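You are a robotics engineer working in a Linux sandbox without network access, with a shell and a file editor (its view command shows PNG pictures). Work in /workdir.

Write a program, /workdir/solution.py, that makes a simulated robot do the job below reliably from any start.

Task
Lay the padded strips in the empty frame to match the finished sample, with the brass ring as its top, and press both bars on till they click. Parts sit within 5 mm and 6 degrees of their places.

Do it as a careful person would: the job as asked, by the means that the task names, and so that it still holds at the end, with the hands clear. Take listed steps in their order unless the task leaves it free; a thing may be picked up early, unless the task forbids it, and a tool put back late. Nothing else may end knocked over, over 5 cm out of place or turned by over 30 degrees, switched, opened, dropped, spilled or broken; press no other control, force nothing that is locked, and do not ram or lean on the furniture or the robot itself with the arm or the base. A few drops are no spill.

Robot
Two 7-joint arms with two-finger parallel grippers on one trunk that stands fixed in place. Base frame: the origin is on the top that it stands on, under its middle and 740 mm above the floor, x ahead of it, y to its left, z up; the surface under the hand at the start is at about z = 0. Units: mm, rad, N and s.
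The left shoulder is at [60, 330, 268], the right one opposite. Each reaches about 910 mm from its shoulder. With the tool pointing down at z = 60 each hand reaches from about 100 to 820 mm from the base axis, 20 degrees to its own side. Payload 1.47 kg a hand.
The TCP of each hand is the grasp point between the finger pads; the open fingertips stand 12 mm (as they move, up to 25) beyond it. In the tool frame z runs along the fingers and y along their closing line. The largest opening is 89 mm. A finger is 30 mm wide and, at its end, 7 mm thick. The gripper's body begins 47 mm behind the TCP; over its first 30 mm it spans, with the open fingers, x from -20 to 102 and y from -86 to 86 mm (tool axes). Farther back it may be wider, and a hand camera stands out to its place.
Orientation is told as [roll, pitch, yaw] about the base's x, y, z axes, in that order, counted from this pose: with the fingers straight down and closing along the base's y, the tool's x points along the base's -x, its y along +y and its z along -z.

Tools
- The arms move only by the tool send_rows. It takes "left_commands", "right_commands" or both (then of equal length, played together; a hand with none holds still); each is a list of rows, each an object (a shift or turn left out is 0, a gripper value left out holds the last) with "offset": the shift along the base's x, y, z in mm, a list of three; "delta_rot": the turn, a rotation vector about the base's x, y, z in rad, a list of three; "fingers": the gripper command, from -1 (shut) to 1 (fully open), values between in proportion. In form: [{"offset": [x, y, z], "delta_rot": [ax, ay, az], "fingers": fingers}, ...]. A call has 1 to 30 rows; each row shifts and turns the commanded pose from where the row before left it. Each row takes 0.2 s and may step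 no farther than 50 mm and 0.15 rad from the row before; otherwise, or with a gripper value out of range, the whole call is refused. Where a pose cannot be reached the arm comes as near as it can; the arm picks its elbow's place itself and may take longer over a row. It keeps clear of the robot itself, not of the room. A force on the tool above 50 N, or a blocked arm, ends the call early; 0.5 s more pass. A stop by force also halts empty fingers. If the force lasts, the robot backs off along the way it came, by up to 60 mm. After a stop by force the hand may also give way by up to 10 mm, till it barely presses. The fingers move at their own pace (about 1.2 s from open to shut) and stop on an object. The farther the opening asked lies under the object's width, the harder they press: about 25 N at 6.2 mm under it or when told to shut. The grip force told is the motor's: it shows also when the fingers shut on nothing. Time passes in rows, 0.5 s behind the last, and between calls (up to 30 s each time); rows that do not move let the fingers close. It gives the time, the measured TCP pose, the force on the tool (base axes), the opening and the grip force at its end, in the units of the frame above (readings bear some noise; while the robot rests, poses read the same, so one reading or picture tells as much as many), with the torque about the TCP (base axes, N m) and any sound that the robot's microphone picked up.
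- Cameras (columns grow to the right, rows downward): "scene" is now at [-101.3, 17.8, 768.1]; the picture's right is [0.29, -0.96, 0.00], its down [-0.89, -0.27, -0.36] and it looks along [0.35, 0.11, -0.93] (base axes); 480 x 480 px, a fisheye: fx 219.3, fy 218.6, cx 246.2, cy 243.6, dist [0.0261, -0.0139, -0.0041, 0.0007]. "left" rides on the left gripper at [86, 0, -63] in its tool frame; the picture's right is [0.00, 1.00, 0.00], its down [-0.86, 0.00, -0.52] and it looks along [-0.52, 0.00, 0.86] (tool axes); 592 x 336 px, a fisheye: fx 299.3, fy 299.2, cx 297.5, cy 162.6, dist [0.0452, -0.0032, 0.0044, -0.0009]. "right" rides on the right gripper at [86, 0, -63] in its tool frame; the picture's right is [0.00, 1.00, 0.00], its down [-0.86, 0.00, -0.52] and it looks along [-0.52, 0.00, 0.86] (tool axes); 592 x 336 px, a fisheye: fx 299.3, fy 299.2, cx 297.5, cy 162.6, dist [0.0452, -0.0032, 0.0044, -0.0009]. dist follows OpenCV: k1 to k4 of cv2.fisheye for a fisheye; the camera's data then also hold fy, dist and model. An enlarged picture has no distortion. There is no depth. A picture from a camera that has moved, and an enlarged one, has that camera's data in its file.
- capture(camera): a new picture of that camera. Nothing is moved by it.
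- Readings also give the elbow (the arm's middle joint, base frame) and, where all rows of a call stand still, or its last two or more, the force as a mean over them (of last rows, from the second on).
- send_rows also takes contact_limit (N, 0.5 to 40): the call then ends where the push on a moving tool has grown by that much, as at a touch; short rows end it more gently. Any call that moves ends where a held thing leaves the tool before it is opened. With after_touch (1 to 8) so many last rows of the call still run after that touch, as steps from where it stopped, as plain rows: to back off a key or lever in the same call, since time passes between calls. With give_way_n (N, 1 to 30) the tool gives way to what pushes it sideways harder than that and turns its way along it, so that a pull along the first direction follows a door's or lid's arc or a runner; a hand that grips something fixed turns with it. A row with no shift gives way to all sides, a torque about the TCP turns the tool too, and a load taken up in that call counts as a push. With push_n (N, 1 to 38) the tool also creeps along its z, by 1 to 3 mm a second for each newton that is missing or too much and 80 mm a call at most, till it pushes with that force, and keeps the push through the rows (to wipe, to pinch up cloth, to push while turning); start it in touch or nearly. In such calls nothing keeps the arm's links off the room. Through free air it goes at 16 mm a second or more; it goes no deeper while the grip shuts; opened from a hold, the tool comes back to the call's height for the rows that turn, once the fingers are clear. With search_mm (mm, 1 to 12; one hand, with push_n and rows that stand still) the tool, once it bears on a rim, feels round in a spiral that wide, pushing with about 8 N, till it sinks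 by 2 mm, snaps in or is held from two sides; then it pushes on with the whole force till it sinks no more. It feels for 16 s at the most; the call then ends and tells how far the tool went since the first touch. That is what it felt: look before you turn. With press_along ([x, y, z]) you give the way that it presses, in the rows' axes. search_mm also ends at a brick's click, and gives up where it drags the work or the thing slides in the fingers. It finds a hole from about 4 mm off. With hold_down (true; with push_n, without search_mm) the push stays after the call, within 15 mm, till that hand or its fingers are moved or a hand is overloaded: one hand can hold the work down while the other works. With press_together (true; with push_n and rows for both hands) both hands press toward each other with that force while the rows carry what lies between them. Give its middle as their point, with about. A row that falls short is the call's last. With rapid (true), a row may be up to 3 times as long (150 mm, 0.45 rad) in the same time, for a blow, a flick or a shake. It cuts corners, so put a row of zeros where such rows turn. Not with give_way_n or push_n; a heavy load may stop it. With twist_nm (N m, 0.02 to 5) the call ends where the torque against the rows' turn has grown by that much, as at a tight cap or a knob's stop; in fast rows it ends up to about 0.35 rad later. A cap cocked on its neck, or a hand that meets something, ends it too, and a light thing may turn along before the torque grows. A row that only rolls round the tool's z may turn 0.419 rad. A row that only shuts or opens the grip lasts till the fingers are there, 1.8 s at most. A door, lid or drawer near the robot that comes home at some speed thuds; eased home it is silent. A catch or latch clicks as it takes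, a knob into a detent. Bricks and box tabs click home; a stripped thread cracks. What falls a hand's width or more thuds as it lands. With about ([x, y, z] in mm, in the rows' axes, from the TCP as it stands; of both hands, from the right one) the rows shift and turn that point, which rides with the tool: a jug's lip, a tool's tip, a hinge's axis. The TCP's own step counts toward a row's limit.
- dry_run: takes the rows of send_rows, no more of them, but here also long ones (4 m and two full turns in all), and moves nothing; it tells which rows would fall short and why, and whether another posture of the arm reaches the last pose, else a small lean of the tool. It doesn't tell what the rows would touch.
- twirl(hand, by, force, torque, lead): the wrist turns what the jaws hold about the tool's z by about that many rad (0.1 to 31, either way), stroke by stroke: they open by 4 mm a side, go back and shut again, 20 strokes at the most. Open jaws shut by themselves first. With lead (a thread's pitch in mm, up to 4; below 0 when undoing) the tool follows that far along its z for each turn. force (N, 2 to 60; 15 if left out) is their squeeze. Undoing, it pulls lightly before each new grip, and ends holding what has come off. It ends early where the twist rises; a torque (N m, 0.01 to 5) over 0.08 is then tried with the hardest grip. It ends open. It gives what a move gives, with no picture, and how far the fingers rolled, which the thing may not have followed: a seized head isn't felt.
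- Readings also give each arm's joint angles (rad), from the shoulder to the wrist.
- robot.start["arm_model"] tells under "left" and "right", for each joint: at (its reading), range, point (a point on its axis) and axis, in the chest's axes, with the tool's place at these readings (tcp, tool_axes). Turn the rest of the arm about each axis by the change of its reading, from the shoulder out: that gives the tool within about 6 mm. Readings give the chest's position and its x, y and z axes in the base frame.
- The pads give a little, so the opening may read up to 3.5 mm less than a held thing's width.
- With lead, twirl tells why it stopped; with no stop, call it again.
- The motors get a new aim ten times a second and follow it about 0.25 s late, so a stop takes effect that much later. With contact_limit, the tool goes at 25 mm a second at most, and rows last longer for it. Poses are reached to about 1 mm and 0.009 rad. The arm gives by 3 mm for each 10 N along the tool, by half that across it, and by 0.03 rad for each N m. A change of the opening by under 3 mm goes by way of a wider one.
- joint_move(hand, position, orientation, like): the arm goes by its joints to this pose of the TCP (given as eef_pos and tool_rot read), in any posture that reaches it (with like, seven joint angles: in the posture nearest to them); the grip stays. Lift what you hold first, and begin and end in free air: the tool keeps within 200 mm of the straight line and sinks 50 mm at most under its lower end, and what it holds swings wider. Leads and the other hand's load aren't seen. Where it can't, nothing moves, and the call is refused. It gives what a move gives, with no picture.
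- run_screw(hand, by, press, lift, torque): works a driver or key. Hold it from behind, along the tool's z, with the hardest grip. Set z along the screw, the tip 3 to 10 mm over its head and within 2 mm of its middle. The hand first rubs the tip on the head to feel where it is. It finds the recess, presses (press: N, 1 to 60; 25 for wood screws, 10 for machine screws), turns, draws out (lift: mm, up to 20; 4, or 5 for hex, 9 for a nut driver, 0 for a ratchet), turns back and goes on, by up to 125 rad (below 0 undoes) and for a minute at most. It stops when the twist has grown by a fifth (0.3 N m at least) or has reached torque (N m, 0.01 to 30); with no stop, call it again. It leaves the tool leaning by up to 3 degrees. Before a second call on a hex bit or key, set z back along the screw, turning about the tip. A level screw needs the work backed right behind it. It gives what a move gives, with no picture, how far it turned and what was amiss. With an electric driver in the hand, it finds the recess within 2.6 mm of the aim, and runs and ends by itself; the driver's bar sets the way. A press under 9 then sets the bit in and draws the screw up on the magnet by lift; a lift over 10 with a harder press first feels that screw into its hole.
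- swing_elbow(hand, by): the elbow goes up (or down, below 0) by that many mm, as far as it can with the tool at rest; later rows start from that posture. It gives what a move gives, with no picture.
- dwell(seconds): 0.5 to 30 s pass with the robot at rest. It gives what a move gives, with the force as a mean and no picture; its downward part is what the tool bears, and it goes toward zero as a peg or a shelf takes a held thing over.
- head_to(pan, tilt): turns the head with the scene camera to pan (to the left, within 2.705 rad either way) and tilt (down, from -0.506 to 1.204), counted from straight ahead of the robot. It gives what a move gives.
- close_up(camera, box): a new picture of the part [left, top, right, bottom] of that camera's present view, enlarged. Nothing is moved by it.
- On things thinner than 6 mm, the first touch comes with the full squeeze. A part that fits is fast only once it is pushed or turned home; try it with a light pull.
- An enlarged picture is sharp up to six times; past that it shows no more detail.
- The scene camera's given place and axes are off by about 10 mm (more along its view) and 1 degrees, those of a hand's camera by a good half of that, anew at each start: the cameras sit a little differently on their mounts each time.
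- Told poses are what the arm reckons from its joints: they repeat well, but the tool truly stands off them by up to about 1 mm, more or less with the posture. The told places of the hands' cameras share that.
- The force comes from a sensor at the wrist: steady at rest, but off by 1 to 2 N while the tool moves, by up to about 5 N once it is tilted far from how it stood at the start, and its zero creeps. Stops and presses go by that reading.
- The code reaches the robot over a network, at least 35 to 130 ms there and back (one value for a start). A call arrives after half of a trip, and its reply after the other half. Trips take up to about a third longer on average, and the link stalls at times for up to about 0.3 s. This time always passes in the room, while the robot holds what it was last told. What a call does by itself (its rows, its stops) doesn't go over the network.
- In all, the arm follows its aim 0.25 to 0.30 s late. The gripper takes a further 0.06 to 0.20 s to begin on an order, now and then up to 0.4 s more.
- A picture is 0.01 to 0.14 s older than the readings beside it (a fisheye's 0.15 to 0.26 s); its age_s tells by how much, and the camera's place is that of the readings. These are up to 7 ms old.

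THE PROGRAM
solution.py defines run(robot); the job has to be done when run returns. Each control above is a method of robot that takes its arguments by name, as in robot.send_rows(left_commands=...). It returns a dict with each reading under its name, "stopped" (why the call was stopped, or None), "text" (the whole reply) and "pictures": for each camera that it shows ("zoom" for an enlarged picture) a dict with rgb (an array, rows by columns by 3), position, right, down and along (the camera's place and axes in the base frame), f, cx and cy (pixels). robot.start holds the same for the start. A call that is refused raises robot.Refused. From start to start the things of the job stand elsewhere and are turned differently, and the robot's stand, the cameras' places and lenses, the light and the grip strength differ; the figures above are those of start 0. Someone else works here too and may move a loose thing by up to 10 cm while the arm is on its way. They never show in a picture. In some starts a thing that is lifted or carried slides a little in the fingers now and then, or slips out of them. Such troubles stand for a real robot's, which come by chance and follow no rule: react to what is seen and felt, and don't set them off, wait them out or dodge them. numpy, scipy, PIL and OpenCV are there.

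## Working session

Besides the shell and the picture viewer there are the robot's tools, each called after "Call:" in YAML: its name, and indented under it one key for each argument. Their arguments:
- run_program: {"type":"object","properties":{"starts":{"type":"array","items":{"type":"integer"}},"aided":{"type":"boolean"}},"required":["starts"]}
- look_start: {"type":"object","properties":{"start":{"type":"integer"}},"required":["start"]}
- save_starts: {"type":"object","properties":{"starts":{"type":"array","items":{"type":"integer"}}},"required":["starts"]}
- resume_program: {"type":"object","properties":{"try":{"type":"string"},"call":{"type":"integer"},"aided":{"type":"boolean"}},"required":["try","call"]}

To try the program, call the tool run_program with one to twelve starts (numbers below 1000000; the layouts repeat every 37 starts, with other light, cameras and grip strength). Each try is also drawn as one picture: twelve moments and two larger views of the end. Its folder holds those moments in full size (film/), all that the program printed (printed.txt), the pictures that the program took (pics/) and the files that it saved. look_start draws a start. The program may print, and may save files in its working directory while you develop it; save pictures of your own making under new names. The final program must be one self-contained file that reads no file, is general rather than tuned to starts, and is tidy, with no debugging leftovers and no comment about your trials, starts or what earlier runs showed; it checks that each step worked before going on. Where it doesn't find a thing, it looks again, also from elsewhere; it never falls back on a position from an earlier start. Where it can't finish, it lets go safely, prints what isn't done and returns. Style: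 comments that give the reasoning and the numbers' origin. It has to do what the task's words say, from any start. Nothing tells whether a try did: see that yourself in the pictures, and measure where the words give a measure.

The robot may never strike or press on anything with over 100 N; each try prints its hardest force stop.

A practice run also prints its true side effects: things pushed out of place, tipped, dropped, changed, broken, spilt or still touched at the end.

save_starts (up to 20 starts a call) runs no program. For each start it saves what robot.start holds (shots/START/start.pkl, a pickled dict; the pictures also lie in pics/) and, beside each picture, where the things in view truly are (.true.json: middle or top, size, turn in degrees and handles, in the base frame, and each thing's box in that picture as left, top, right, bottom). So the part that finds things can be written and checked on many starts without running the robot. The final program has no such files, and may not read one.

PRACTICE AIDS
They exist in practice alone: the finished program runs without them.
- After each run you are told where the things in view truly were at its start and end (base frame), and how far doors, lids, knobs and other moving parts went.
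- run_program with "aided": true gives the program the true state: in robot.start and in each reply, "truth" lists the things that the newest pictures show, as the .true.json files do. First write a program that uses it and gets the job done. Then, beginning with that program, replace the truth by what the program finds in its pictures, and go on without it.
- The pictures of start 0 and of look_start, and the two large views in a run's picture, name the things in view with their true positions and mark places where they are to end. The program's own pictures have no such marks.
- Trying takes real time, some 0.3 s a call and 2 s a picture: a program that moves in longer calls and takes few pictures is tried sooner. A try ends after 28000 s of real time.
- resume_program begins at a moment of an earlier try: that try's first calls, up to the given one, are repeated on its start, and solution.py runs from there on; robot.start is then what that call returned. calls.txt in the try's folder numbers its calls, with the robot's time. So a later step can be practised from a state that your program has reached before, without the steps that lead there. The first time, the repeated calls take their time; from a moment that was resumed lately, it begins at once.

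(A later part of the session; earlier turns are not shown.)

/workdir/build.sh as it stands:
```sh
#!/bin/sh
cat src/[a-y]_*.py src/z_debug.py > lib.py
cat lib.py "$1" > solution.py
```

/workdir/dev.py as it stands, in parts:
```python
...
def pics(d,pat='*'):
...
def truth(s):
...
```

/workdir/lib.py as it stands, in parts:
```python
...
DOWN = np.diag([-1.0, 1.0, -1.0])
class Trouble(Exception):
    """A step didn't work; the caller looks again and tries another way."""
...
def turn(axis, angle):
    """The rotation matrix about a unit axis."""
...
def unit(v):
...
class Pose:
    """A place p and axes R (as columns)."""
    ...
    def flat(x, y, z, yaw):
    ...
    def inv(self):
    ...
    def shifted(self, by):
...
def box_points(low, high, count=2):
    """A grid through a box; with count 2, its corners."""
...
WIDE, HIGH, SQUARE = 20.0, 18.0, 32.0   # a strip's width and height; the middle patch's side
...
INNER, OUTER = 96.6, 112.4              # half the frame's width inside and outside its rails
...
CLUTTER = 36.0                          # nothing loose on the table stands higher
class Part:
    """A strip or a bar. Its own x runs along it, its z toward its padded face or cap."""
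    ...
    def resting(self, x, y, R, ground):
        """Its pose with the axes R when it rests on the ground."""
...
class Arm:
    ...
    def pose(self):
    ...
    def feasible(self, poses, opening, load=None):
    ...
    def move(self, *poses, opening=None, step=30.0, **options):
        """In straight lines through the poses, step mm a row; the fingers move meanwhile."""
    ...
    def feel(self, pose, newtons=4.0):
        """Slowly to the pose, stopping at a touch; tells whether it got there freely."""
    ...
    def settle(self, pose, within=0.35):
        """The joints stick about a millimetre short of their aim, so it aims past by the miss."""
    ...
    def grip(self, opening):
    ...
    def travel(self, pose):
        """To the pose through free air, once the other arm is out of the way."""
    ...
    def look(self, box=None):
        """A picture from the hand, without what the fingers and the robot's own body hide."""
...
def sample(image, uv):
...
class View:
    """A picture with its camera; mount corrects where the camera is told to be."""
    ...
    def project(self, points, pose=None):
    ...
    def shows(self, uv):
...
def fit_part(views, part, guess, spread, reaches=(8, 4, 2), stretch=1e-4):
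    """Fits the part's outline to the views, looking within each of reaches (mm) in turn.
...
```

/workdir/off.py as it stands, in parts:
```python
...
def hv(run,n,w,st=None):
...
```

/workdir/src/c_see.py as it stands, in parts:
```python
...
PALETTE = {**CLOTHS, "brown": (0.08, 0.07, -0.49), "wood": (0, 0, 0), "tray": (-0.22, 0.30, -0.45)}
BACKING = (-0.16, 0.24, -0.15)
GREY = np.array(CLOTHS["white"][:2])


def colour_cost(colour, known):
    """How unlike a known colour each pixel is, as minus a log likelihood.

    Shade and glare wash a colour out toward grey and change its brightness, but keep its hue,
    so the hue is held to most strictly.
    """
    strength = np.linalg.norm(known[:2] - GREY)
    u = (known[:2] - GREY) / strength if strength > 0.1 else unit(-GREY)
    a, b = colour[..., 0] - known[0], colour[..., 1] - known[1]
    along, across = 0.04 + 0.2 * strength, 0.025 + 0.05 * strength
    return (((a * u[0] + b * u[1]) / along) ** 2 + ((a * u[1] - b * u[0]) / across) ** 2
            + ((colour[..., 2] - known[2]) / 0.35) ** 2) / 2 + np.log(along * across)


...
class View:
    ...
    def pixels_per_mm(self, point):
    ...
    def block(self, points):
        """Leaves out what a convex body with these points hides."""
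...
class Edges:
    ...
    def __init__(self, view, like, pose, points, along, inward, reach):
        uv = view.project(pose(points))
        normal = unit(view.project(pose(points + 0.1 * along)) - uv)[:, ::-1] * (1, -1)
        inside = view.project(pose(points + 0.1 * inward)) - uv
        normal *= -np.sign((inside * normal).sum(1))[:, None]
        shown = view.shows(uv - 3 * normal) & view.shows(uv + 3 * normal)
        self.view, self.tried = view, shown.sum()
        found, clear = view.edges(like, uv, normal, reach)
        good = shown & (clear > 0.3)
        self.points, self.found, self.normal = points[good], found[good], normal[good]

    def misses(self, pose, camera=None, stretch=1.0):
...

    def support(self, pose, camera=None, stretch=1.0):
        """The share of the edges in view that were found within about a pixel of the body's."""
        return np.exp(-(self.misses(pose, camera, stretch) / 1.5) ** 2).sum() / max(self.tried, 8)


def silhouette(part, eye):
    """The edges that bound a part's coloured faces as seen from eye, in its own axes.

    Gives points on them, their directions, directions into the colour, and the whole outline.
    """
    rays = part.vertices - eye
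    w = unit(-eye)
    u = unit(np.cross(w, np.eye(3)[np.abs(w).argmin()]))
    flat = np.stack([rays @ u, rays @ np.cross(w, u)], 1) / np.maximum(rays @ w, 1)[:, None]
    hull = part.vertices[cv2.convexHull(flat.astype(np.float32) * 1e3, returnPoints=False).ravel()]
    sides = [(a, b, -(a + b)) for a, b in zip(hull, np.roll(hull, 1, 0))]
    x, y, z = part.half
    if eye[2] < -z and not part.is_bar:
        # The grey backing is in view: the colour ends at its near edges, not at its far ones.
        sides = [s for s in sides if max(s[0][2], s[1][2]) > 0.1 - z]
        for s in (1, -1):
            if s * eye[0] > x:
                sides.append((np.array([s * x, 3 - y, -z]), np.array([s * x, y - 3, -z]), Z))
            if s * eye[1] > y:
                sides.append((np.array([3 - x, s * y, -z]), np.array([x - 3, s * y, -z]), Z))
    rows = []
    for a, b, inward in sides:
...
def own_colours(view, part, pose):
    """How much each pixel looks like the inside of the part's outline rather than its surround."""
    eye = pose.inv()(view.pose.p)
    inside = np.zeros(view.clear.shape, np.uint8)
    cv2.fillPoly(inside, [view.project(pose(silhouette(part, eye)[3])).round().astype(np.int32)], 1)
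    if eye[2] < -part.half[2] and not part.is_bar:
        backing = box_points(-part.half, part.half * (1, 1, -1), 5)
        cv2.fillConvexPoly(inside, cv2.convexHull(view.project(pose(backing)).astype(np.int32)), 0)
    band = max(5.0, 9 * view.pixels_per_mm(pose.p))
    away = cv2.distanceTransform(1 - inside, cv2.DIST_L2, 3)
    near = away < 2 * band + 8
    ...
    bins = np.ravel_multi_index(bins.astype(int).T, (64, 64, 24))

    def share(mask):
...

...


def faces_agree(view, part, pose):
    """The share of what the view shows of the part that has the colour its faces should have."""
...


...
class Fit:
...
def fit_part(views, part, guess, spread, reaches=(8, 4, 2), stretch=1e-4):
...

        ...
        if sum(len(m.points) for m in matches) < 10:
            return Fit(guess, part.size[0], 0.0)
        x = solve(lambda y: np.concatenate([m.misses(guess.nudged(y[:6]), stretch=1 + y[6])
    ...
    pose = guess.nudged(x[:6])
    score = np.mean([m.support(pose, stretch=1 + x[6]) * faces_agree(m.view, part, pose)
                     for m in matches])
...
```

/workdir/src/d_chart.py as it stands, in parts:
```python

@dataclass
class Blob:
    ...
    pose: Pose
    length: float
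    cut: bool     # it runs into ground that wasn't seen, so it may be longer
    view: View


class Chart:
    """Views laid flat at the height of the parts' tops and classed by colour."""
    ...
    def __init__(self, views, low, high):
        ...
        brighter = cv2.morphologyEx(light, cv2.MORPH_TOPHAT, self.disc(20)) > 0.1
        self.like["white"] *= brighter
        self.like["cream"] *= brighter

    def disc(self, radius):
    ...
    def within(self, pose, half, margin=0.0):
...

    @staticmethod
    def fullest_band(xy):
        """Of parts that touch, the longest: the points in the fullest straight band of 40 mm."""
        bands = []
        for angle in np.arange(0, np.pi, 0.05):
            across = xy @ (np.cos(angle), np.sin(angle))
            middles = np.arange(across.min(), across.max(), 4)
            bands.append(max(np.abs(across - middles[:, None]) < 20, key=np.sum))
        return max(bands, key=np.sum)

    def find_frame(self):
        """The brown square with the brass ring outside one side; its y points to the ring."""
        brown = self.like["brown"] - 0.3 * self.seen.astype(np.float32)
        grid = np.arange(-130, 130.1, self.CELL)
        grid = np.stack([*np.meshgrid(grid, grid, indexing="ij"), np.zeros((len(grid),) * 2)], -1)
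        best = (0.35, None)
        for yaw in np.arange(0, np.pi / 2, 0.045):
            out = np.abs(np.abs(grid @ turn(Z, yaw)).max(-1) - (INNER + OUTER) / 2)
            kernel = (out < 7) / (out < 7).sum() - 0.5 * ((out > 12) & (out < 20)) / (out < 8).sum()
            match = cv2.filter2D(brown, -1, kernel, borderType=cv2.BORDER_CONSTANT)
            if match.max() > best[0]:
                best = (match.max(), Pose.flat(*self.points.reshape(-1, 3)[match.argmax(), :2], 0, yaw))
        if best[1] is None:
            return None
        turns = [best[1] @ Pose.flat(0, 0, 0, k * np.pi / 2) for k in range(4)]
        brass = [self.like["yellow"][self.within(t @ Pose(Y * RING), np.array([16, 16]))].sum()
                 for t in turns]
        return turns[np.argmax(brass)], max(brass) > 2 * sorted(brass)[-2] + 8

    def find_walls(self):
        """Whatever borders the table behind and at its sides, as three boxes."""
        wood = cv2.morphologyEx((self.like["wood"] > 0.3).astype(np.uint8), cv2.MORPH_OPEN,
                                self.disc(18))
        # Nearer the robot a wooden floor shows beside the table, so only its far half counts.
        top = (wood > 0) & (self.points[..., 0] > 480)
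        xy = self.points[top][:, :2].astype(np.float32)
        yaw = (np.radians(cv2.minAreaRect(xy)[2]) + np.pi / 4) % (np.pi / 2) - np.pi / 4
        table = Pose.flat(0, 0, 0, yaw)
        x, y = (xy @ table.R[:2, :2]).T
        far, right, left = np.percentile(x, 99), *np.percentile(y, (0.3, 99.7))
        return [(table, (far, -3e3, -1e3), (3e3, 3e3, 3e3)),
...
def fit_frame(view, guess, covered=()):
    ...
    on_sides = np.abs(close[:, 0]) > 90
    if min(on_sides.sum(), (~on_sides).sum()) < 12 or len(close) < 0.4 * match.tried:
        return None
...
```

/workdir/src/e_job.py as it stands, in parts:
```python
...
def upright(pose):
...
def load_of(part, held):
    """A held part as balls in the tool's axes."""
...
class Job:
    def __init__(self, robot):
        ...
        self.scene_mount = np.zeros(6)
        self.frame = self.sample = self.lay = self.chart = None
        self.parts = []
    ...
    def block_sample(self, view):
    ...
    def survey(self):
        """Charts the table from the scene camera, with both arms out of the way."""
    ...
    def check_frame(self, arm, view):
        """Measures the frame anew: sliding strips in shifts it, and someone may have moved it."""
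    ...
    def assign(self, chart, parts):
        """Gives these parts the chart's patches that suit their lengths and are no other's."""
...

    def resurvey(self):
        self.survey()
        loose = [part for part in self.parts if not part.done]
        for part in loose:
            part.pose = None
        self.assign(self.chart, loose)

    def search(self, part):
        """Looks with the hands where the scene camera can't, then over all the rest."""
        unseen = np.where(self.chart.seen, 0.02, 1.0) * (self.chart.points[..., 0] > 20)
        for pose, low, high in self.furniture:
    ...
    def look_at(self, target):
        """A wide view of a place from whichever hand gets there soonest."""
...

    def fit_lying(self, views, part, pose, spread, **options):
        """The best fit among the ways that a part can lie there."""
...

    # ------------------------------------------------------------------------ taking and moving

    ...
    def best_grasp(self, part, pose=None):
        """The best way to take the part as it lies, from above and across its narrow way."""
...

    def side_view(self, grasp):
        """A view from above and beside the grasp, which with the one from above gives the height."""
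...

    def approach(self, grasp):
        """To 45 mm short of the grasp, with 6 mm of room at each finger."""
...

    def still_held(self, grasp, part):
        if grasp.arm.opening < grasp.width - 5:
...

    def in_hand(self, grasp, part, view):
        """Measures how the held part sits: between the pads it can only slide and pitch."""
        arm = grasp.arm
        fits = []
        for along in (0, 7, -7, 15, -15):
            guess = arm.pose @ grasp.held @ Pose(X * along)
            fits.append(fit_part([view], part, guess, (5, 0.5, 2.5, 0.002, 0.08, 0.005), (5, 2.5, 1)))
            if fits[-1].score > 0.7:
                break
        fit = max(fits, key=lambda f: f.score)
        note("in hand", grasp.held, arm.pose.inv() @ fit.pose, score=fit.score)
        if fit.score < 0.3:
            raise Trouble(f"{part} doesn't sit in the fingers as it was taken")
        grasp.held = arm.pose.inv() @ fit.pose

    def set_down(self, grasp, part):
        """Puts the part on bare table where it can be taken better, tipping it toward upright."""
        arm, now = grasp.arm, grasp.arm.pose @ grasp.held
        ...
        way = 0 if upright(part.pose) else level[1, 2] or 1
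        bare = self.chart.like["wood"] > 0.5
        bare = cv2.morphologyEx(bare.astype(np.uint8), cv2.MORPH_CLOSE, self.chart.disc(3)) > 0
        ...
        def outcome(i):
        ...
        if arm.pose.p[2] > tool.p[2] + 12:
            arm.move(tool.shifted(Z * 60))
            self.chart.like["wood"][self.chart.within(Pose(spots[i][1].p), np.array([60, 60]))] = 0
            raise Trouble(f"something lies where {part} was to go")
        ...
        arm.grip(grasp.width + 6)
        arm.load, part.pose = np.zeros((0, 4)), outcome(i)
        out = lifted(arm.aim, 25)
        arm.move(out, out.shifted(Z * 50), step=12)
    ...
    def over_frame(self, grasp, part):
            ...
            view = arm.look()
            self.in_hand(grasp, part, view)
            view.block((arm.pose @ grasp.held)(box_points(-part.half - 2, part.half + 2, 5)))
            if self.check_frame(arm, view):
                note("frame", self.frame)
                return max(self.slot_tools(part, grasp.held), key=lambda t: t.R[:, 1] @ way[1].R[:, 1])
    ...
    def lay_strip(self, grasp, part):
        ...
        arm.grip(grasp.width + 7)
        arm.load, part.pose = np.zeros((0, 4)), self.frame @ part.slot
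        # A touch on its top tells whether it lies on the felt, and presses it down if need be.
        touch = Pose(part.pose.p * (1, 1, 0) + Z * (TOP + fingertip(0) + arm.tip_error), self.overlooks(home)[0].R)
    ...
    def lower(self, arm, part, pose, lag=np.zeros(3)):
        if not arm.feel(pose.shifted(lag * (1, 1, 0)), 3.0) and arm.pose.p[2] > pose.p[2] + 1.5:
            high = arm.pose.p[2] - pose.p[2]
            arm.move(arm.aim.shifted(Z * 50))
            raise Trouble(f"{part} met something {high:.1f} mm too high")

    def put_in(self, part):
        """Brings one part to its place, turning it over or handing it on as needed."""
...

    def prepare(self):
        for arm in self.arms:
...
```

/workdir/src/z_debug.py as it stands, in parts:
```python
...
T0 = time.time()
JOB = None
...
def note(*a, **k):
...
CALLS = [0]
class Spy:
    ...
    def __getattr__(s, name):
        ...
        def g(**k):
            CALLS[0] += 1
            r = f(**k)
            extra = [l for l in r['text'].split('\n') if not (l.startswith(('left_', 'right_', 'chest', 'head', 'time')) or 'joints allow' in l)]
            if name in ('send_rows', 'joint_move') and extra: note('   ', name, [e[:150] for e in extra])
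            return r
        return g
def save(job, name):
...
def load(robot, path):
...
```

View /workdir/v/a.png

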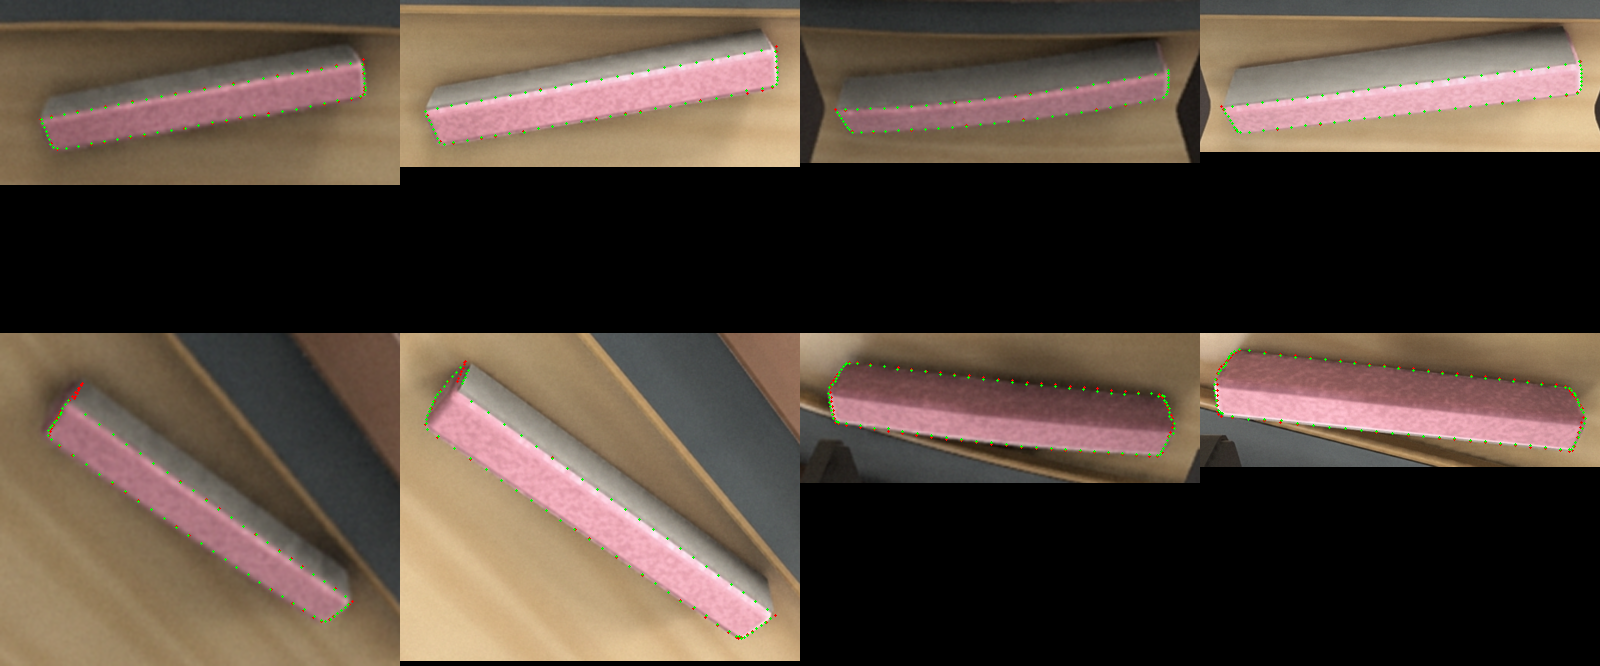

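```bash
cd /workdir; cat > t3.py <<'E'
from off import *
def per(v,pose,half,axis,side):
    b=3-axis
    g=np.zeros((int(2*half[0]-8),9,3)); g[...,axis]=side*half[axis]
    g[...,0]=(np.arange(g.shape[0])-g.shape[0]/2+.5)[:,None]; g[...,b]=np.arange(9)-4
    uv=v.project(pose(g)); c=sample(v.colour,uv); ok=v.shows(uv).all(1)
    pr=c[...,2].mean(1); pr=(pr-gaussian_filter(pr,3))*ok
    T=np.arange(3,12,0.05); A=np.abs(np.exp(2j*np.pi*np.arange(len(pr))/T[:,None])@pr)*2/max(ok.sum(),1)
    return np.median(c[ok],(0,1)).round(2),'T %.2f amp %.4f med %.4f'%(T[A.argmax()],A.max(),np.median(A))
R='runs/012_start0'
part=Part('white',(172,20,18),None)
true=Pose.flat(167.6,505.2,9,-1.638)
for n in (85,89,94): print(n,per(hv(R,n,32),true,part.half,2,1))
v=hv(R,85,32); print('side',per(v,true,part.half,1,np.sign(true.inv()(v.pose.p)[1])))
t2=Pose.flat(600.7,656.4,10,1.235)
for n in (110,114): print(n,per(hv(R,n,32),t2,part.half,2,1))
cr=Part('cream',(92,20,18),None)
for n in (82,85,89,94):
    v=hv(R,n,32); f=fit_part([v],cr,Pose.flat(298,553,17,np.radians(-39)),(5,5,1,.01,.01,.1)); print('cream',round(f.score,2),per(v,f.pose,cr.half,2,1),per(v,f.pose,cr.half,1,np.sign(f.pose.inv()(v.pose.p)[1])))
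pk=Part('pink',(132,20,18),None); t=[t for t in truth(4) if t['tilt']==90][0]
for p in pics('runs/005_start4')[3:8]:
    v=View(p)
    best=fit_part([v],pk,Pose(t['centre'],turn(Z,np.radians(t['yaw']))@turn(X,np.pi/2)),(8,8,8,.02,.02,.1),(10,6,3,2))
    print('backing',per(v,best.pose,pk.half,2,-1))
E
python3 t3.py 2>&1 | sed 's/np.float64//g; s/, dtype=float32//g; s/array//g'
```

```text
85 (([-0.16,  0.26,  0.18]), 'T 5.05 amp 0.0119 med 0.0017')
89 (([-0.19,  0.28,  0.31]), 'T 5.05 amp 0.0082 med 0.0014')
94 (([-0.13,  0.24,  0.04]), 'T 5.05 amp 0.0163 med 0.0018')
side (([-0.05,  0.12, -0.49]), 'T 5.10 amp 0.0062 med 0.0015')
110 (([-0.19,  0.3 ,  0.27]), 'T 5.05 amp 0.0216 med 0.0022')
114 (([-0.18,  0.29,  0.21]), 'T 5.05 amp 0.0189 med 0.0019')
cream 0.74 (([-0.13,  0.11,  0.19]), 'T 6.05 amp 0.0108 med 0.0027') (([-0.1 ,  0.1 , -0.61]), 'T 6.10 amp 0.0119 med 0.0032')
cream 0.95 (([-0.1 ,  0.1 ,  0.11]), 'T 6.10 amp 0.0267 med 0.0033') (([-0.11,  0.15, -0.44]), 'T 11.30 amp 0.0128 med 0.0051')
cream 0.92 (([-0.14,  0.14,  0.3 ]), 'T 6.10 amp 0.0140 med 0.0023') (([-0.15,  0.17, -0.26]), 'T 11.95 amp 0.0065 med 0.0014')
cream 0.93 (([-0.08,  0.1 , -0.01]), 'T 6.15 amp 0.0234 med 0.0031') (([-0.09,  0.16, -0.14]), 'T 6.95 amp 0.0022 med 0.0010')
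backing (([-0.13,  0.21, -0.27]), 'T 5.60 amp 0.0071 med 0.0024')
backing (([-0.11,  0.19, -0.24]), 'T 7.05 amp 0.0055 med 0.0012')
backing (([-0.13,  0.21, -0.35]), 'T 10.20 amp 0.0037 med 0.0013')
backing (([-0.1 ,  0.17, -0.3 ]), 'T 11.35 amp 0.0022 med 0.0010')
backing (([-0.12,  0.21, -0.24]), 'T 11.95 amp 0.0109 med 0.0022')
```

```bash
cd /workdir; python3 - <<'E'
import re
def sub(path,pairs):
    s=open(path).read()
    for a,b in pairs:
        assert s.count(a)==1,(path,a,s.count(a))
        s=s.replace(a,b)
    open(path,'w').write(s)
def between(path,a,b,new):
    s=open(path).read(); i=s.index(a); j=s.index(b,i) if b else len(s)
    open(path,'w').write(s[:i]+new+s[j:])
open('/workdir/ed.py','w').write('''
def sub(path,pairs):
    path='/workdir/src/'+path
    s=open(path).read()
    for a,b in pairs:
        assert s.count(a)==1,(path,a,s.count(a))
        s=s.replace(a,b)
    open(path,'w').write(s)
def between(path,a,b,new):
    path='/workdir/src/'+path
    s=open(path).read(); i=s.index(a); j=s.index(b,i+1) if b else len(s)
    open(path,'w').write(s[:i]+new+s[j:])
''')
E
python3 - <<'E'
import sys; sys.path.insert(0,'/workdir')
from ed import *
sub('c_see.py',[('BACKING = (-0.16, 0.24, -0.15)\n','''BACKING = (-0.12, 0.20, 0.0)
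# The two pale cloths are hardly told from the backing but by their checks, this many mm apart.
CHECKS = {"white": 5.05, "cream": 6.1}
'''),
('def colour_cost(colour, known):','def colour_cost(colour, known, shade=0.35):'),
('known[2]) / 0.35) ** 2)','known[2]) / shade) ** 2)'),
('''    if eye[2] < -z and not part.is_bar:
''','''    if backing_stands_out(part, eye):
'''),
('''    if eye[2] < -part.half[2] and not part.is_bar:
''','''    if backing_stands_out(part, eye):
'''),
('def silhouette(part, eye):','''def backing_stands_out(part, eye):
    return eye[2] < -part.half[2] and not part.is_bar and part.colour not in CHECKS


def silhouette(part, eye):'''),
('''    def support(self, pose, camera=None, stretch=1.0):
        """The share of the edges in view that were found within about a pixel of the body's."""
        return np.exp(-(self.misses(pose, camera, stretch) / 1.5) ** 2).sum() / max(self.tried, 8)
''','''    def support(self, pose, camera=None, stretch=1.0, beyond=0.0):
        """The share of the edges in view that were found about where the body has them.

        With beyond, only those count that lie farther than that from its middle along it.
        """
        allowed = max(1.5, 0.8 * self.view.pixels_per_mm(pose.p))
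        close = np.exp(-(self.misses(pose, camera, stretch) / allowed) ** 2)
        return (close @ (np.abs(self.points[:, 0]) >= beyond)
                / max((np.abs(self.tried[:, 0]) >= beyond).sum(), 6))
'''),
('self.view, self.tried = view, shown.sum()','self.view, self.tried = view, points[shown]'),
])
between('c_see.py','def faces_agree','@dataclass','''def checked(view, part, pose, side):
    """How surely the padded face (side 1) or the backing (-1) shows the pale cloth's checks."""
    along = np.arange(4 - part.half[0], part.half[0] - 4)
    grid = np.stack(np.broadcast_arrays(along[:, None], np.arange(-4, 5), side * part.half[2]), -1)
    uv = view.project(pose(grid))
    light = sample(view.colour, uv)[..., 2].mean(1)
    light = (light - gaussian_filter(light, 3)) * view.shows(uv).all(1)
    periods = np.arange(3, 12, 0.04)
    waves = np.abs(np.exp(2j * np.pi * along / periods[:, None]) @ light)
    peak = waves[np.abs(periods / CHECKS[part.colour] - 1) < 0.04].max()
    # Checks stand 4 to 10 times over the other periods; the backing's grain stays under 3.
    return np.clip((peak / (np.median(waves) + 1e-6) - 2.5) / 1.5, 0, 1)


def faces_agree(view, part, pose):
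    """The share of what the view shows of the part that looks as those faces should."""
    eye = pose.inv()(view.pose.p)
    grid = box_points(2 - part.half, part.half - 2, 5)
    agree = total = 1e-3
    for axis, side in itertools.product(range(3), (1, -1)):
        points = grid[grid[:, axis] == grid[0, axis]]
        points[:, axis] = side * part.half[axis]
        facing = side * unit(eye - points)[:, axis]
        uv = view.project(pose(points))
        weight = view.shows(uv) * (facing > 0.2) * facing / part.size[axis]
        if not weight.any():
            continue
        # Brightness says little here, as sides lie in shade and the hand casts its own.
        own, backing, wood = (colour_cost(sample(view.colour, uv), known, shade=3.0)
                              for known in (PALETTE[part.colour], BACKING, PALETTE["wood"]))
        if part.is_bar:
            right, weight = own < np.minimum(backing, wood) + 1, weight * (axis == 2)
        elif part.colour in CHECKS:
            right = 1.0 * (np.minimum(own, backing) < wood + 1)
            if axis == 2 and facing.mean() > 0.35:
                right *= 0.75 + 0.25 * side * (2 * checked(view, part, pose, side) - 1)
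        elif (axis, side) == (2, -1):
            right = backing < own
        else:
            right = own < np.minimum(backing, wood) + 1
        agree, total = agree + weight @ right, total + weight.sum()
    return agree / total


''')
sub('c_see.py',[('''    length: float
    score: float
''','''    length: float = 0.0
    outline: float = 0.0    # the share of its outline that the views bear out
    ends: float = 0.0       # the same for its ends alone
    faces: float = 0.0      # the share of its faces that look right

    @property
    def score(self):
        return self.outline * self.faces
'''),('return Fit(guess, part.size[0], 0.0)','return Fit(guess)')])
between('c_see.py','    score = np.mean([m.support',None,'''    shares = [(m.support(pose, None, 1 + x[6]), m.support(pose, None, 1 + x[6], part.half[0] - 1),
               faces_agree(m.view, part, pose)) for m in matches]
    return Fit(pose, part.size[0] * (1 + x[6]), *np.mean(shares, 0))
''')
sub('d_chart.py',[('''        self.like["white"] *= brighter
        self.like["cream"] *= brighter
''','''        # White and cream pass into each other with the light; their lengths tell them apart.
        self.like["white"] = self.like["cream"] = (self.like["white"] + self.like["cream"]) * brighter
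'''),('0.4 * match.tried','0.4 * len(match.tried)')])
between('e_job.py','    def resurvey','    def search','''    def resurvey(self):
        """Finds all loose parts anew; those out of the scene camera's sight keep their places."""
        self.survey()
        loose = [p for p in self.parts if not p.done and (
            p.pose is None or self.chart.seen[self.chart.within(Pose(p.pose.p), p.half)].all())]
        for part in loose:
            part.pose = None
        self.assign(self.chart, loose)

''')
between('e_job.py','    def fit_lying','    # ------------------------------------------------------------------------ taking','''    @staticmethod
    def fit_lying(views, part, pose, spread, **options):
        """The best fit among the ways that a part can lie at the flat pose."""
        # With each way goes how readily it is believed: most parts lie upright.
        ways = [(1.0, np.eye(3)), (0.92, turn(X, np.pi / 2)), (0.92, turn(X, -np.pi / 2)),
                (0.85, turn(X, np.pi))]
        if part.size[0] < 60:
            ways += [(0.8, turn(Y, np.pi / 2)), (0.8, turn(Y, -np.pi / 2))]
        if part.size[0] < 40:
            # So short a piece shows its direction poorly.
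            ways = [(belief, turn(Z, k * np.pi / 4) @ R) for belief, R in ways for k in range(4)]
        best = (-1, None)
        for belief, R in ways:
            if best[0] < 0.85 * belief:
                guess = part.resting(*pose.p[:2], turn(Z, pose.yaw) @ R, pose.p[2] - HIGH / 2)
                fit = fit_part(views, part, guess, spread, **options)
                best = max(best, (belief * fit.score, fit), key=lambda b: b[0])
        return best[1]

    def locate(self, part, view):
        """Finds the part in a hand's view near where it was last seen, telling it by its length."""
        self.block_sample(view)
        around, eye = part.pose.p[:2], view.pose.p
        blobs = self.blobs(Chart([view], around - 240, around + 240), part.colour)
        twin = [p for p in self.parts if p.colour == part.colour and p is not part and not p.done]
        for blob in sorted(blobs, key=lambda b: np.linalg.norm(b.pose.p[:2] - around)):
            short = part.size[0] - blob.length
            if short < -60 or (short > 35 and not blob.cut):
                continue
            # Its middle is half-way up a tray's step, or else it fell on the strips in the frame.
            in_frame = np.abs(self.frame.inv()(blob.pose.p)[:2]).max() < OUTER
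            guesses = [Pose(eye + (blob.pose.p - eye) * (eye[2] - z - 3) / (eye[2] - Chart.HEIGHT)
                            - 3 * Z, blob.pose.R) for z in (13, 33)[:1 + in_frame]]
            fit = max((self.fit_lying([view], part, guess, (8, 4, 3, 0.06, 0.05, 0.2), stretch=0.1)
                       for guess in guesses), key=lambda f: f.score)
            note("locate", part, fit.pose, blob=blob.length, length=fit.length, o=fit.outline, e=fit.ends, f=fit.faces)
            if fit.score > 0.35 and abs(fit.length - part.size[0]) < 10:
                part.pose = fit.pose
                return True
            if twin and twin[0].pose and abs(fit.length - twin[0].size[0]) < 10 and fit.score > 0.35:
                if np.linalg.norm(twin[0].pose.p - fit.pose.p) > 40:
                    # The two of this colour were taken for each other from afar.
                    part.pose, twin[0].pose = twin[0].pose, fit.pose
            elif blob.cut and short > 0 and np.linalg.norm(blob.pose.p[:2] - around) > 25:
                part.pose = guesses[0]
        return False

''')
between('e_job.py','    def side_view','    def approach','''    def side_view(self, grasp, opposite=None):
        """A view from above and beside the grasp, which with the one from above gives the height."""
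        arm = grasp.arm
        R = turn(Z, np.arctan2(-grasp.tool.R[0, 1], grasp.tool.R[1, 1])) @ DOWN
        middle = Pose(grasp.tool(grasp.held.p) * (1, 1, 0), R)
        sides = (1, -1) if opposite is None else [-np.sign(middle.inv()(opposite.pose.p)[1])] * 2
        poses = [middle @ Pose((x, s * y, -z)) for z in (140, 220) for x, y in
                 ((10, 105), (10, 75), (60, 90), (-40, 90), (0, 40), (70, 0), (-30, 0)) for s in sides]
        q, gaps = arm.feasible(poses, arm.opening)
        cost = np.arange(len(poses)) // 2 + np.abs(q - arm.q)[:, :6].max(1) + 100 * (gaps < 10)
        if cost.min() > 100:
            return self.look_at(middle.p)
        arm.travel(poses[cost.argmin()])
        return arm.look()

    def find(self, part):
        """Looks ever more widely until a hand's view shows the part; gives that view."""
        for _ in range(4):
            if part.pose is None:
                self.search(part)
            before = part.pose
            try:
                view = self.side_view(self.best_grasp(part))
                if self.locate(part, view):
                    return view
            except Trouble as why:
                print(why)
            if part.pose is before:
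                view = self.look_at(part.pose.p)
                if self.locate(part, view):
                    return view
            if part.pose is before:
                part.pose = None
                self.resurvey()
        raise Trouble(f"{part} isn't where it seemed to be")

    def measure(self, part):
        """Finds just how the part lies, from a view beside it and one from over the grasp."""
        views = [self.find(part)]
        grasp = self.best_grasp(part)
        self.approach(grasp)
        views.append(grasp.arm.look())
        for _ in range(2):
            spread = (6, 4, 5, 0.15, 0.12, 0.1)
            fit = fit_part(views, part, part.pose, spread, (5, 3, 1.5))
            if fit.score < 0.85 or not upright(fit.pose):
                along = part.pose.R[:, 0] if abs(part.pose.R[2, 0]) < 0.7 else part.pose.R[:, 1]
                flat = Pose.flat(*fit.pose.p, np.arctan2(along[1], along[0]))
                other = self.fit_lying(views, part, flat, spread, reaches=(6, 4, 2.5, 1.5))
                fit = other if other.score > fit.score - 0.05 * upright(other.pose) else fit
            note("fit", part, fit.pose, o=fit.outline, e=fit.ends, f=fit.faces, truth=true_of(part, fit.pose))
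            dump("fit", views, part, part.pose)
            if fit.score < 0.4:
                raise Trouble(f"two views of {part} don't agree")
            part.pose = fit.pose
            if abs(fit.pose.R[2, 2]) > 0.7 or len(views) > 2:
                break
            # It lies on its side: a look at the other side makes sure which is the backing.
            views.append(self.side_view(self.best_grasp(part), opposite=views[0]))

    def take(self, part):
        """Grips the part and lifts it clear."""
        self.measure(part)
        grasp = self.best_grasp(part)
        arm = grasp.arm
        self.approach(grasp)
        if not arm.feel(grasp.tool):
            raise Trouble(f"a finger came down on something beside {part}")
        arm.settle(grasp.tool, 0.6)
        arm.grip(0)
        note("grip", arm.hand, arm.pose, want=grasp.tool.p, width=arm.opening, direct=grasp.direct)
        # The pads give about 0.4 mm, so the opening tells a strip's width from its height.
        if abs(arm.opening + 0.5 - grasp.width) > 1.2:
            gripped = arm.opening
            arm.grip(grasp.width + 12)
            raise Trouble(f"the fingers shut to {gripped:.1f} mm on {part}")
        # The pads have turned it square to themselves and put it midway between them.
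        held = arm.pose.inv() @ part.pose
        closing = held.R @ held.R[1].round()
        grasp.held = Pose(held.p * (1, 0, 1), turn(np.cross(closing, Y), 1.0) @ held.R)
        arm.load = load_of(part, grasp.held)
        self.holding = grasp
        lowest = (arm.pose(arm.load[:, :3])[:, 2] - arm.load[:, 3]).min()
        arm.move(arm.aim.shifted(Z * 12), arm.aim.shifted(Z * max(20, CLUTTER + 18 - lowest)), step=15)
        self.still_held(grasp, part)

''')
between('e_job.py','    def in_hand','    def set_down','''    def in_hand(self, grasp, part, view):
        """Measures how the held part sits: between the pads it can only slide and pitch."""
        arm, fits = grasp.arm, []
        for along in (0, 7, -7, 15, -15):
            guess = arm.pose @ grasp.held @ Pose(X * along)
            fits.append(fit_part([view], part, guess, (5, 0.5, 2.5, 0.002, 0.08, 0.005), (5, 2.5, 1)))
            if min(fits[-1].outline, fits[-1].ends) > 0.7:
                break
        fit = max(fits, key=lambda f: f.outline * f.ends)
        note("in hand", grasp.held, arm.pose.inv() @ fit.pose, o=fit.outline, e=fit.ends, f=fit.faces)
        dump("hand", [view], part, arm.pose @ grasp.held, tool=arm.pose)
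        if min(fit.outline, fit.ends) < 0.45:
            return False
        grasp.held = arm.pose.inv() @ fit.pose
        return True

''')
sub('e_job.py',[('''            self.in_hand(grasp, part, view)
            view.block((arm.pose @ grasp.held)(box_points(-part.half - 2, part.half + 2, 5)))
            if self.check_frame(arm, view):
''','''            if not self.in_hand(grasp, part, view):
                # Pale cloth in the hand's shadow hardly shows against the felt, but on wood it does.
                hover, outward = arm.aim, arm.aim.R[:, 0]
                poses = [hover.shifted(by * outward) for by in (110, 70)]
                for pose, gap in zip(poses, arm.feasible(poses, arm.opening)[1]):
                    if gap > 5:
                        arm.move(pose)
                        break
                if not self.in_hand(grasp, part, arm.look()):
                    grasp.direct = False
                    raise Trouble(f"{part} doesn't sit in the fingers as it was taken")
                arm.move(hover)
            view.block((arm.pose @ grasp.held)(box_points(-part.half - 2, part.half + 2, 5)))
            if self.check_frame(arm, view):
'''),
('''        arm.load, part.pose = np.zeros((0, 4)), outcome(i)
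''','''        self.let_go(part, outcome(i))
'''),
('''        arm.load, part.pose = np.zeros((0, 4)), self.frame @ part.slot
''','''        self.let_go(part, self.frame @ part.slot)
'''),
('''    def still_held(self''','''    def let_go(self, part, pose):
        self.holding.arm.load, self.holding, part.pose = np.zeros((0, 4)), None, pose

    def still_held(self'''),
('self.frame = self.sample = self.lay = self.chart = None','self.frame = self.sample = self.lay = self.chart = self.holding = None'),
('''            arm.move(tool.shifted(Z * 60))
            self.chart.like''','''            self.chart.like'''),
('''            high = arm.pose.p[2] - pose.p[2]
            arm.move(arm.aim.shifted(Z * 50))
            raise Trouble(f"{part} met something {high:.1f} mm too high")''','''            raise Trouble(f"{part} met something {arm.pose.p[2] - pose.p[2]:.1f} mm too high")'''),
])
between('e_job.py','    def put_in','    def prepare','''    def recover(self, part):
        """After trouble: the hands go up out of the clutter, and a lost part is written off."""
        grasp = self.holding
        if grasp and grasp.arm.opening < grasp.width - 5:
            fell_at = grasp.arm.pose @ grasp.held
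            self.let_go(part, Pose.flat(*fell_at.p[:2], 13, fell_at.yaw))
        for arm in self.arms:
            if arm.pose.p[2] < 95:
                arm.aim = arm.pose
                arm.move(arm.aim.shifted(Z * (100 - arm.aim.p[2])), step=15, contact_limit=20)

    def put_in(self, part):
        """Brings one part to its place, turning it over or handing it on as needed."""
        troubles = 0
        for _ in range(16):
            try:
                if self.holding is None:
                    self.take(part)
                if not self.holding.direct:
                    self.set_down(self.holding, part)
                elif part.is_bar:
                    self.fit_bar(self.holding, part)
                else:
                    self.lay_strip(self.holding, part)
            except Trouble as why:
                print(f"{part}: {why}")
                troubles += 1
                if troubles > 2:
                    raise
                self.recover(part)
            if part.done:
                return

''')
E
cat >> src/z_debug.py <<'E'
TRUTH = {}
def true_of(part, pose):
    T = [t for t in TRUTH.get('t', []) if abs(t['size'][0] - part.size[0]) < 3 or part.is_bar]
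    if not T: return None
    t = min(T, key=lambda t: np.linalg.norm(t['centre'] - pose.p))
    return "%s,%s,%s" % (t['centre'], t['yaw'], t['tilt'])
ND = [0]
def dump(kind, views, part, guess, **k):
    ND[0] += 1
    pickle.dump(dict(kind=kind, views=[(v.call, v.pose.p, v.pose.R, np.packbits(v.clear > 0)) for v in views], colour=part and part.colour, size=part and part.size, guess=(guess.p, guess.R),
                     truth=TRUTH.get('t'), **{n: (v.p, v.R) if isinstance(v, Pose) else v for n, v in k.items()}), open('d%03d_%s.pkl' % (CALLS[0], kind), 'wb'))
_vi = View.__init__
def _init(s, picture, *a):
    _vi(s, picture, *a); s.call = TRUTH.get('n')
View.__init__ = _init
E
python3 - <<'E'
import sys; sys.path.insert(0,'/workdir')
from ed import *
sub('z_debug.py',[("            r = f(**k)\n","""            r = f(**k)
            if name in ('capture', 'close_up'):
                TRUTH['n'] = TRUTH.get('n', 2) + 1
                if 'truth' in r: TRUTH['t'] = r['truth']
""")])
E
cat > r1.py <<'E'

def run(robot):
    global JOB
    job = JOB = Job(Spy(robot))
    job.prepare()
    save(job, 'prep')
    try:
        for k, p in enumerate(job.parts[:17]):
            job.put_in(p)
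            save(job, 'p%02d' % k); note('saved', k, real=time.time() - T0)
        for p in job.parts[17:]:
            job.measure(p)
    except Trouble as e: print('END', e)
    print('\n' * 40)
E
./build.sh r1.py; python3 -c "import solution"
```

```text
(no output)
```

Call:
run_program:
  starts: [0,4]
  aided: true

```text
start 0: the program crashed; ended at 71 s after 61 calls; force stops 0; side effects: none; picture: runs/013_start0/film.png
truly, at the start (base frame, mm): patchwork frame middle [355.0, 225.0, 11.0], turned -91.0 degrees; long padded strip middle [592.0, 559.0, 9.0], turned -131.0 degrees; short padded strip middle [260.0, 447.0, 17.0], turned 169.0 degrees; short padded strip middle [293.0, 633.0, 17.0], turned -11.0 degrees; short padded strip middle [165.0, 275.0, 9.0], turned 121.0 degrees; long padded strip middle [167.0, 506.0, 9.0], turned -94.0 degrees; short padded strip middle [195.0, 377.0, 12.0], turned -145.0 degrees; short padded strip middle [380.0, 433.0, 17.0], turned 99.0 degrees; long padded strip middle [298.0, 553.0, 17.0], turned -39.0 degrees; short padded strip middle [437.0, 552.0, 17.0], turned -90.0 degrees; padded square middle [437.0, 428.0, 17.0], turned -90.0 degrees; short padded strip middle [149.0, -28.0, 13.0], turned -5.0 degrees; long padded strip middle [68.0, 164.0, 9.0], turned 141.0 degrees; long padded strip middle [293.0, -8.0, 17.0], turned -90.0 degrees; short padded strip middle [422.0, -57.0, 17.0], turned -13.0 degrees; long padded strip middle [397.0, -161.0, 17.0], turned -4.0 degrees
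truly, at the end (base frame, mm): patchwork frame middle [385.0, 220.0, 11.0], turned -91.0 degrees; long padded strip middle [592.0, 559.0, 9.0], turned -131.0 degrees; short padded strip middle [260.0, 447.0, 17.0], turned 169.0 degrees; short padded strip middle [293.0, 633.0, 17.0], turned -11.0 degrees; short padded strip middle [165.0, 275.0, 9.0], turned 121.0 degrees; long padded strip middle [167.0, 506.0, 9.0], turned -94.0 degrees; short padded strip middle [195.0, 377.0, 12.0], turned -145.0 degrees; short padded strip middle [380.0, 433.0, 17.0], turned 99.0 degrees; long padded strip middle [298.0, 553.0, 17.0], turned -39.0 degrees; short padded strip middle [437.0, 552.0, 17.0], turned -90.0 degrees; padded square middle [437.0, 428.0, 17.0], turned -90.0 degrees; short padded strip middle [149.0, -28.0, 13.0], turned -5.0 degrees; long padded strip middle [68.0, 164.0, 9.0], turned 141.0 degrees; long padded strip middle [293.0, -8.0, 17.0], turned -90.0 degrees; short padded strip middle [422.0, -57.0, 17.0], turned -13.0 degrees; long padded strip middle [397.0, -161.0, 17.0], turned -4.0 degrees
in row 4 (left hand): the force on the tool changed by as much as was asked; the commanded pose now lies on the row's line, as far along as th"]
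  66 #53 calibrated left <341.0 225.2 0.0|0.000 0.000 -1.580> mount=[-1.2 4.3 9.2 0.4 0.1 -0.7] tip=0.48
Traceback (most recent call last):
  File "solution.py", line 1787, in run
    job.prepare()
    ~~~~~~~~~~~^^
  File "solution.py", line 1706, in prepare
    self.resurvey()
    ~~~~~~~~~~~~~^^
  File "solution.py", line 1214, in resurvey
    self.survey()
    ~~~~~~~~~~~^^
  File "solution.py", line 1110, in survey
    self.furniture[:] = self.chart.find_walls() + [
                        ~~~~~~~~~~~~~~~~~~~~~^^
  File "solution.py", line 864, in find_walls
    far, right, left = np.percentile(x, 99), *np.percentile(y, (0.3, 99.7))
                       ~~~~~~~~~~~~~^^^^^^^
IndexError: index -1 is out of bounds for axis 0 with size 0

start 4: the program crashed; ended at 302 s after 221 calls; force stops 0; side effects: none; picture: runs/013_start4/film.png
truly, at the start (base frame, mm): patchwork frame middle [359.0, 237.0, 11.0], turned -92.0 degrees; long padded strip middle [245.0, 552.0, 17.0], turned -90.0 degrees; short padded strip middle [186.0, 610.0, 9.0], turned 127.0 degrees; short padded strip middle [193.0, 433.0, 9.0], turned -91.0 degrees; short padded strip middle [419.0, 574.0, 17.0], turned 66.0 degrees; long padded strip middle [341.0, 562.0, 17.0], turned -90.0 degrees; short padded strip middle [152.0, 247.0, 9.0], turned -172.0 degrees; short padded strip middle [655.0, 471.0, 9.0], turned 175.0 degrees; long padded strip middle [117.0, 575.0, 9.0], turned 64.0 degrees; short padded strip middle [540.0, 564.0, 15.0], turned 19.0 degrees; padded square middle [290.0, 555.0, 17.0], turned -65.0 degrees; short padded strip middle [152.0, -163.0, 9.0], turned 99.0 degrees; long padded strip middle [239.0, -268.0, 9.0], turned -42.0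 degrees; long padded strip middle [326.0, 53.0, 17.0], turned -4.0 degrees; short padded strip middle [141.0, 92.0, 9.0], turned 6.0 degrees; long padded strip middle [540.0, -42.0, 10.0], turned 102.0 degrees
truly, at the end (base frame, mm): patchwork frame middle [357.0, 236.0, 11.0], turned -92.0 degrees; long padded strip middle [245.0, 552.0, 17.0], turned -90.0 degrees; short padded strip middle [193.0, 433.0, 9.0], turned -91.0 degrees; short padded strip middle [419.0, 574.0, 17.0], turned 66.0 degrees; long padded strip middle [254.0, 232.0, 15.0], turned 88.0 degrees; short padded strip middle [152.0, 247.0, 9.0], turned -172.0 degrees; short padded strip middle [655.0, 471.0, 9.0], turned 175.0 degrees; short padded strip middle [343.0, 150.0, 15.0], turned -3.0 degrees; padded square middle [290.0, 555.0, 17.0], turned -65.0 degrees; short padded strip middle [152.0, -163.0, 9.0], turned 99.0 degrees; long padded strip middle [239.0, -268.0, 9.0], turned -42.0 degrees; long padded strip middle [326.0, 53.0, 17.0], turned -4.0 degrees; short padded strip middle [141.0, 92.0, 9.0], turned 6.0 degrees; long padded strip middle [658.0, -212.0, 10.0], turned 90.0 degrees; long padded strip middle [348.0, -243.0, 13.0], turned -44.0 degrees; long padded strip middle [382.0, 6.0, 17.0], turned -173.0 degrees
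1 #186 set down <650.0 -240.0 13.1|0.621 0.000 1.178> <632.1 -224.3 29.3|0.972 -0.174 -2.212> way=1.00
 257 #190     send_rows ["stopped in row 7 (right hand): the force on the tool changed by as much as was asked; the commanded pose now lies on the row's line, as far along as t"]
 259 #190 down <632.9 -224.0 28.9|0.972 -0.176 -2.213> want=[632.1 -224.3 29.3] force=[-0.6 -0.4 0.6]
 267 #196 locate the pink piece of 132 mm <659.6 -241.1 9.7|1.679 -0.029 1.194> blob=127.35 length=128.09 o=0.87 e=0.64 f=0.84
 270 #200 fit the pink piece of 132 mm <661.5 -239.5 8.2|1.659 0.002 1.177> o=0.83 e=0.63 f=0.91 truth=[660.0, -241.0, 10.0],67.0,90
 273 #203 fit the pink piece of 132 mm <661.4 -239.5 8.2|1.657 0.000 1.178> o=0.84 e=0.67 f=0.93 truth=[660.0, -241.0, 10.0],67.0,90
 280 #206 grip right <661.2 -247.2 35.3|0.091 -0.295 1.148> want=[660.7 -247.4 35.3] width=18.50 direct=False
 281 #207 set down <650.0 -210.0 13.1|0.621 0.000 1.571> <627.8 -217.2 29.0|-0.971 -0.171 1.814> way=-1.00
 287 #211     send_rows ["stopped in row 7 (right hand): the force on the tool changed by as much as was asked; the commanded pose now lies on the row's line, as far along as t"]
 290 #211 down <628.3 -216.9 28.6|-0.974 -0.169 1.818> want=[627.8 -217.2 29] force=[0.2 -0.3 0.7]
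 298 #217 locate the pink piece of 132 mm <657.8 -211.6 8.7|1.655 -0.027 1.582> blob=124.35 length=128.49 o=0.87 e=0.70 f=0.88
Traceback (most recent call last):
  File "solution.py", line 1791, in run
    job.put_in(p)
    ~~~~~~~~~~^^^
  File "solution.py", line 1673, in put_in
    self.take(part)
    ~~~~~~~~~^^^^^^
  File "solution.py", line 1444, in take
    self.measure(part)
    ~~~~~~~~~~~~^^^^^^
  File "solution.py", line 1430, in measure
    other = self.fit_lying(views, part, flat, spread, reaches=(6, 4, 2.5, 1.5))
  File "solution.py", line 1276, in fit_lying
    fit = fit_part(views, part, guess, spread, **options)
  File "solution.py", line 742, in fit_part
    points, along, inward, _ = silhouette(part, pose.inv()(view.pose.p))
                               ~~~~~~~~~~^^^^^^^^^^^^^^^^^^^^^^^^^^^^^^^
  File "solution.py", line 648, in silhouette
    return (*np.array(rows).transpose(1, 0, 2), outline)
             ~~~~~~~~~~~~~~~~~~~~~~~~^^^^^^^^^
ValueError: axes don't match array
```

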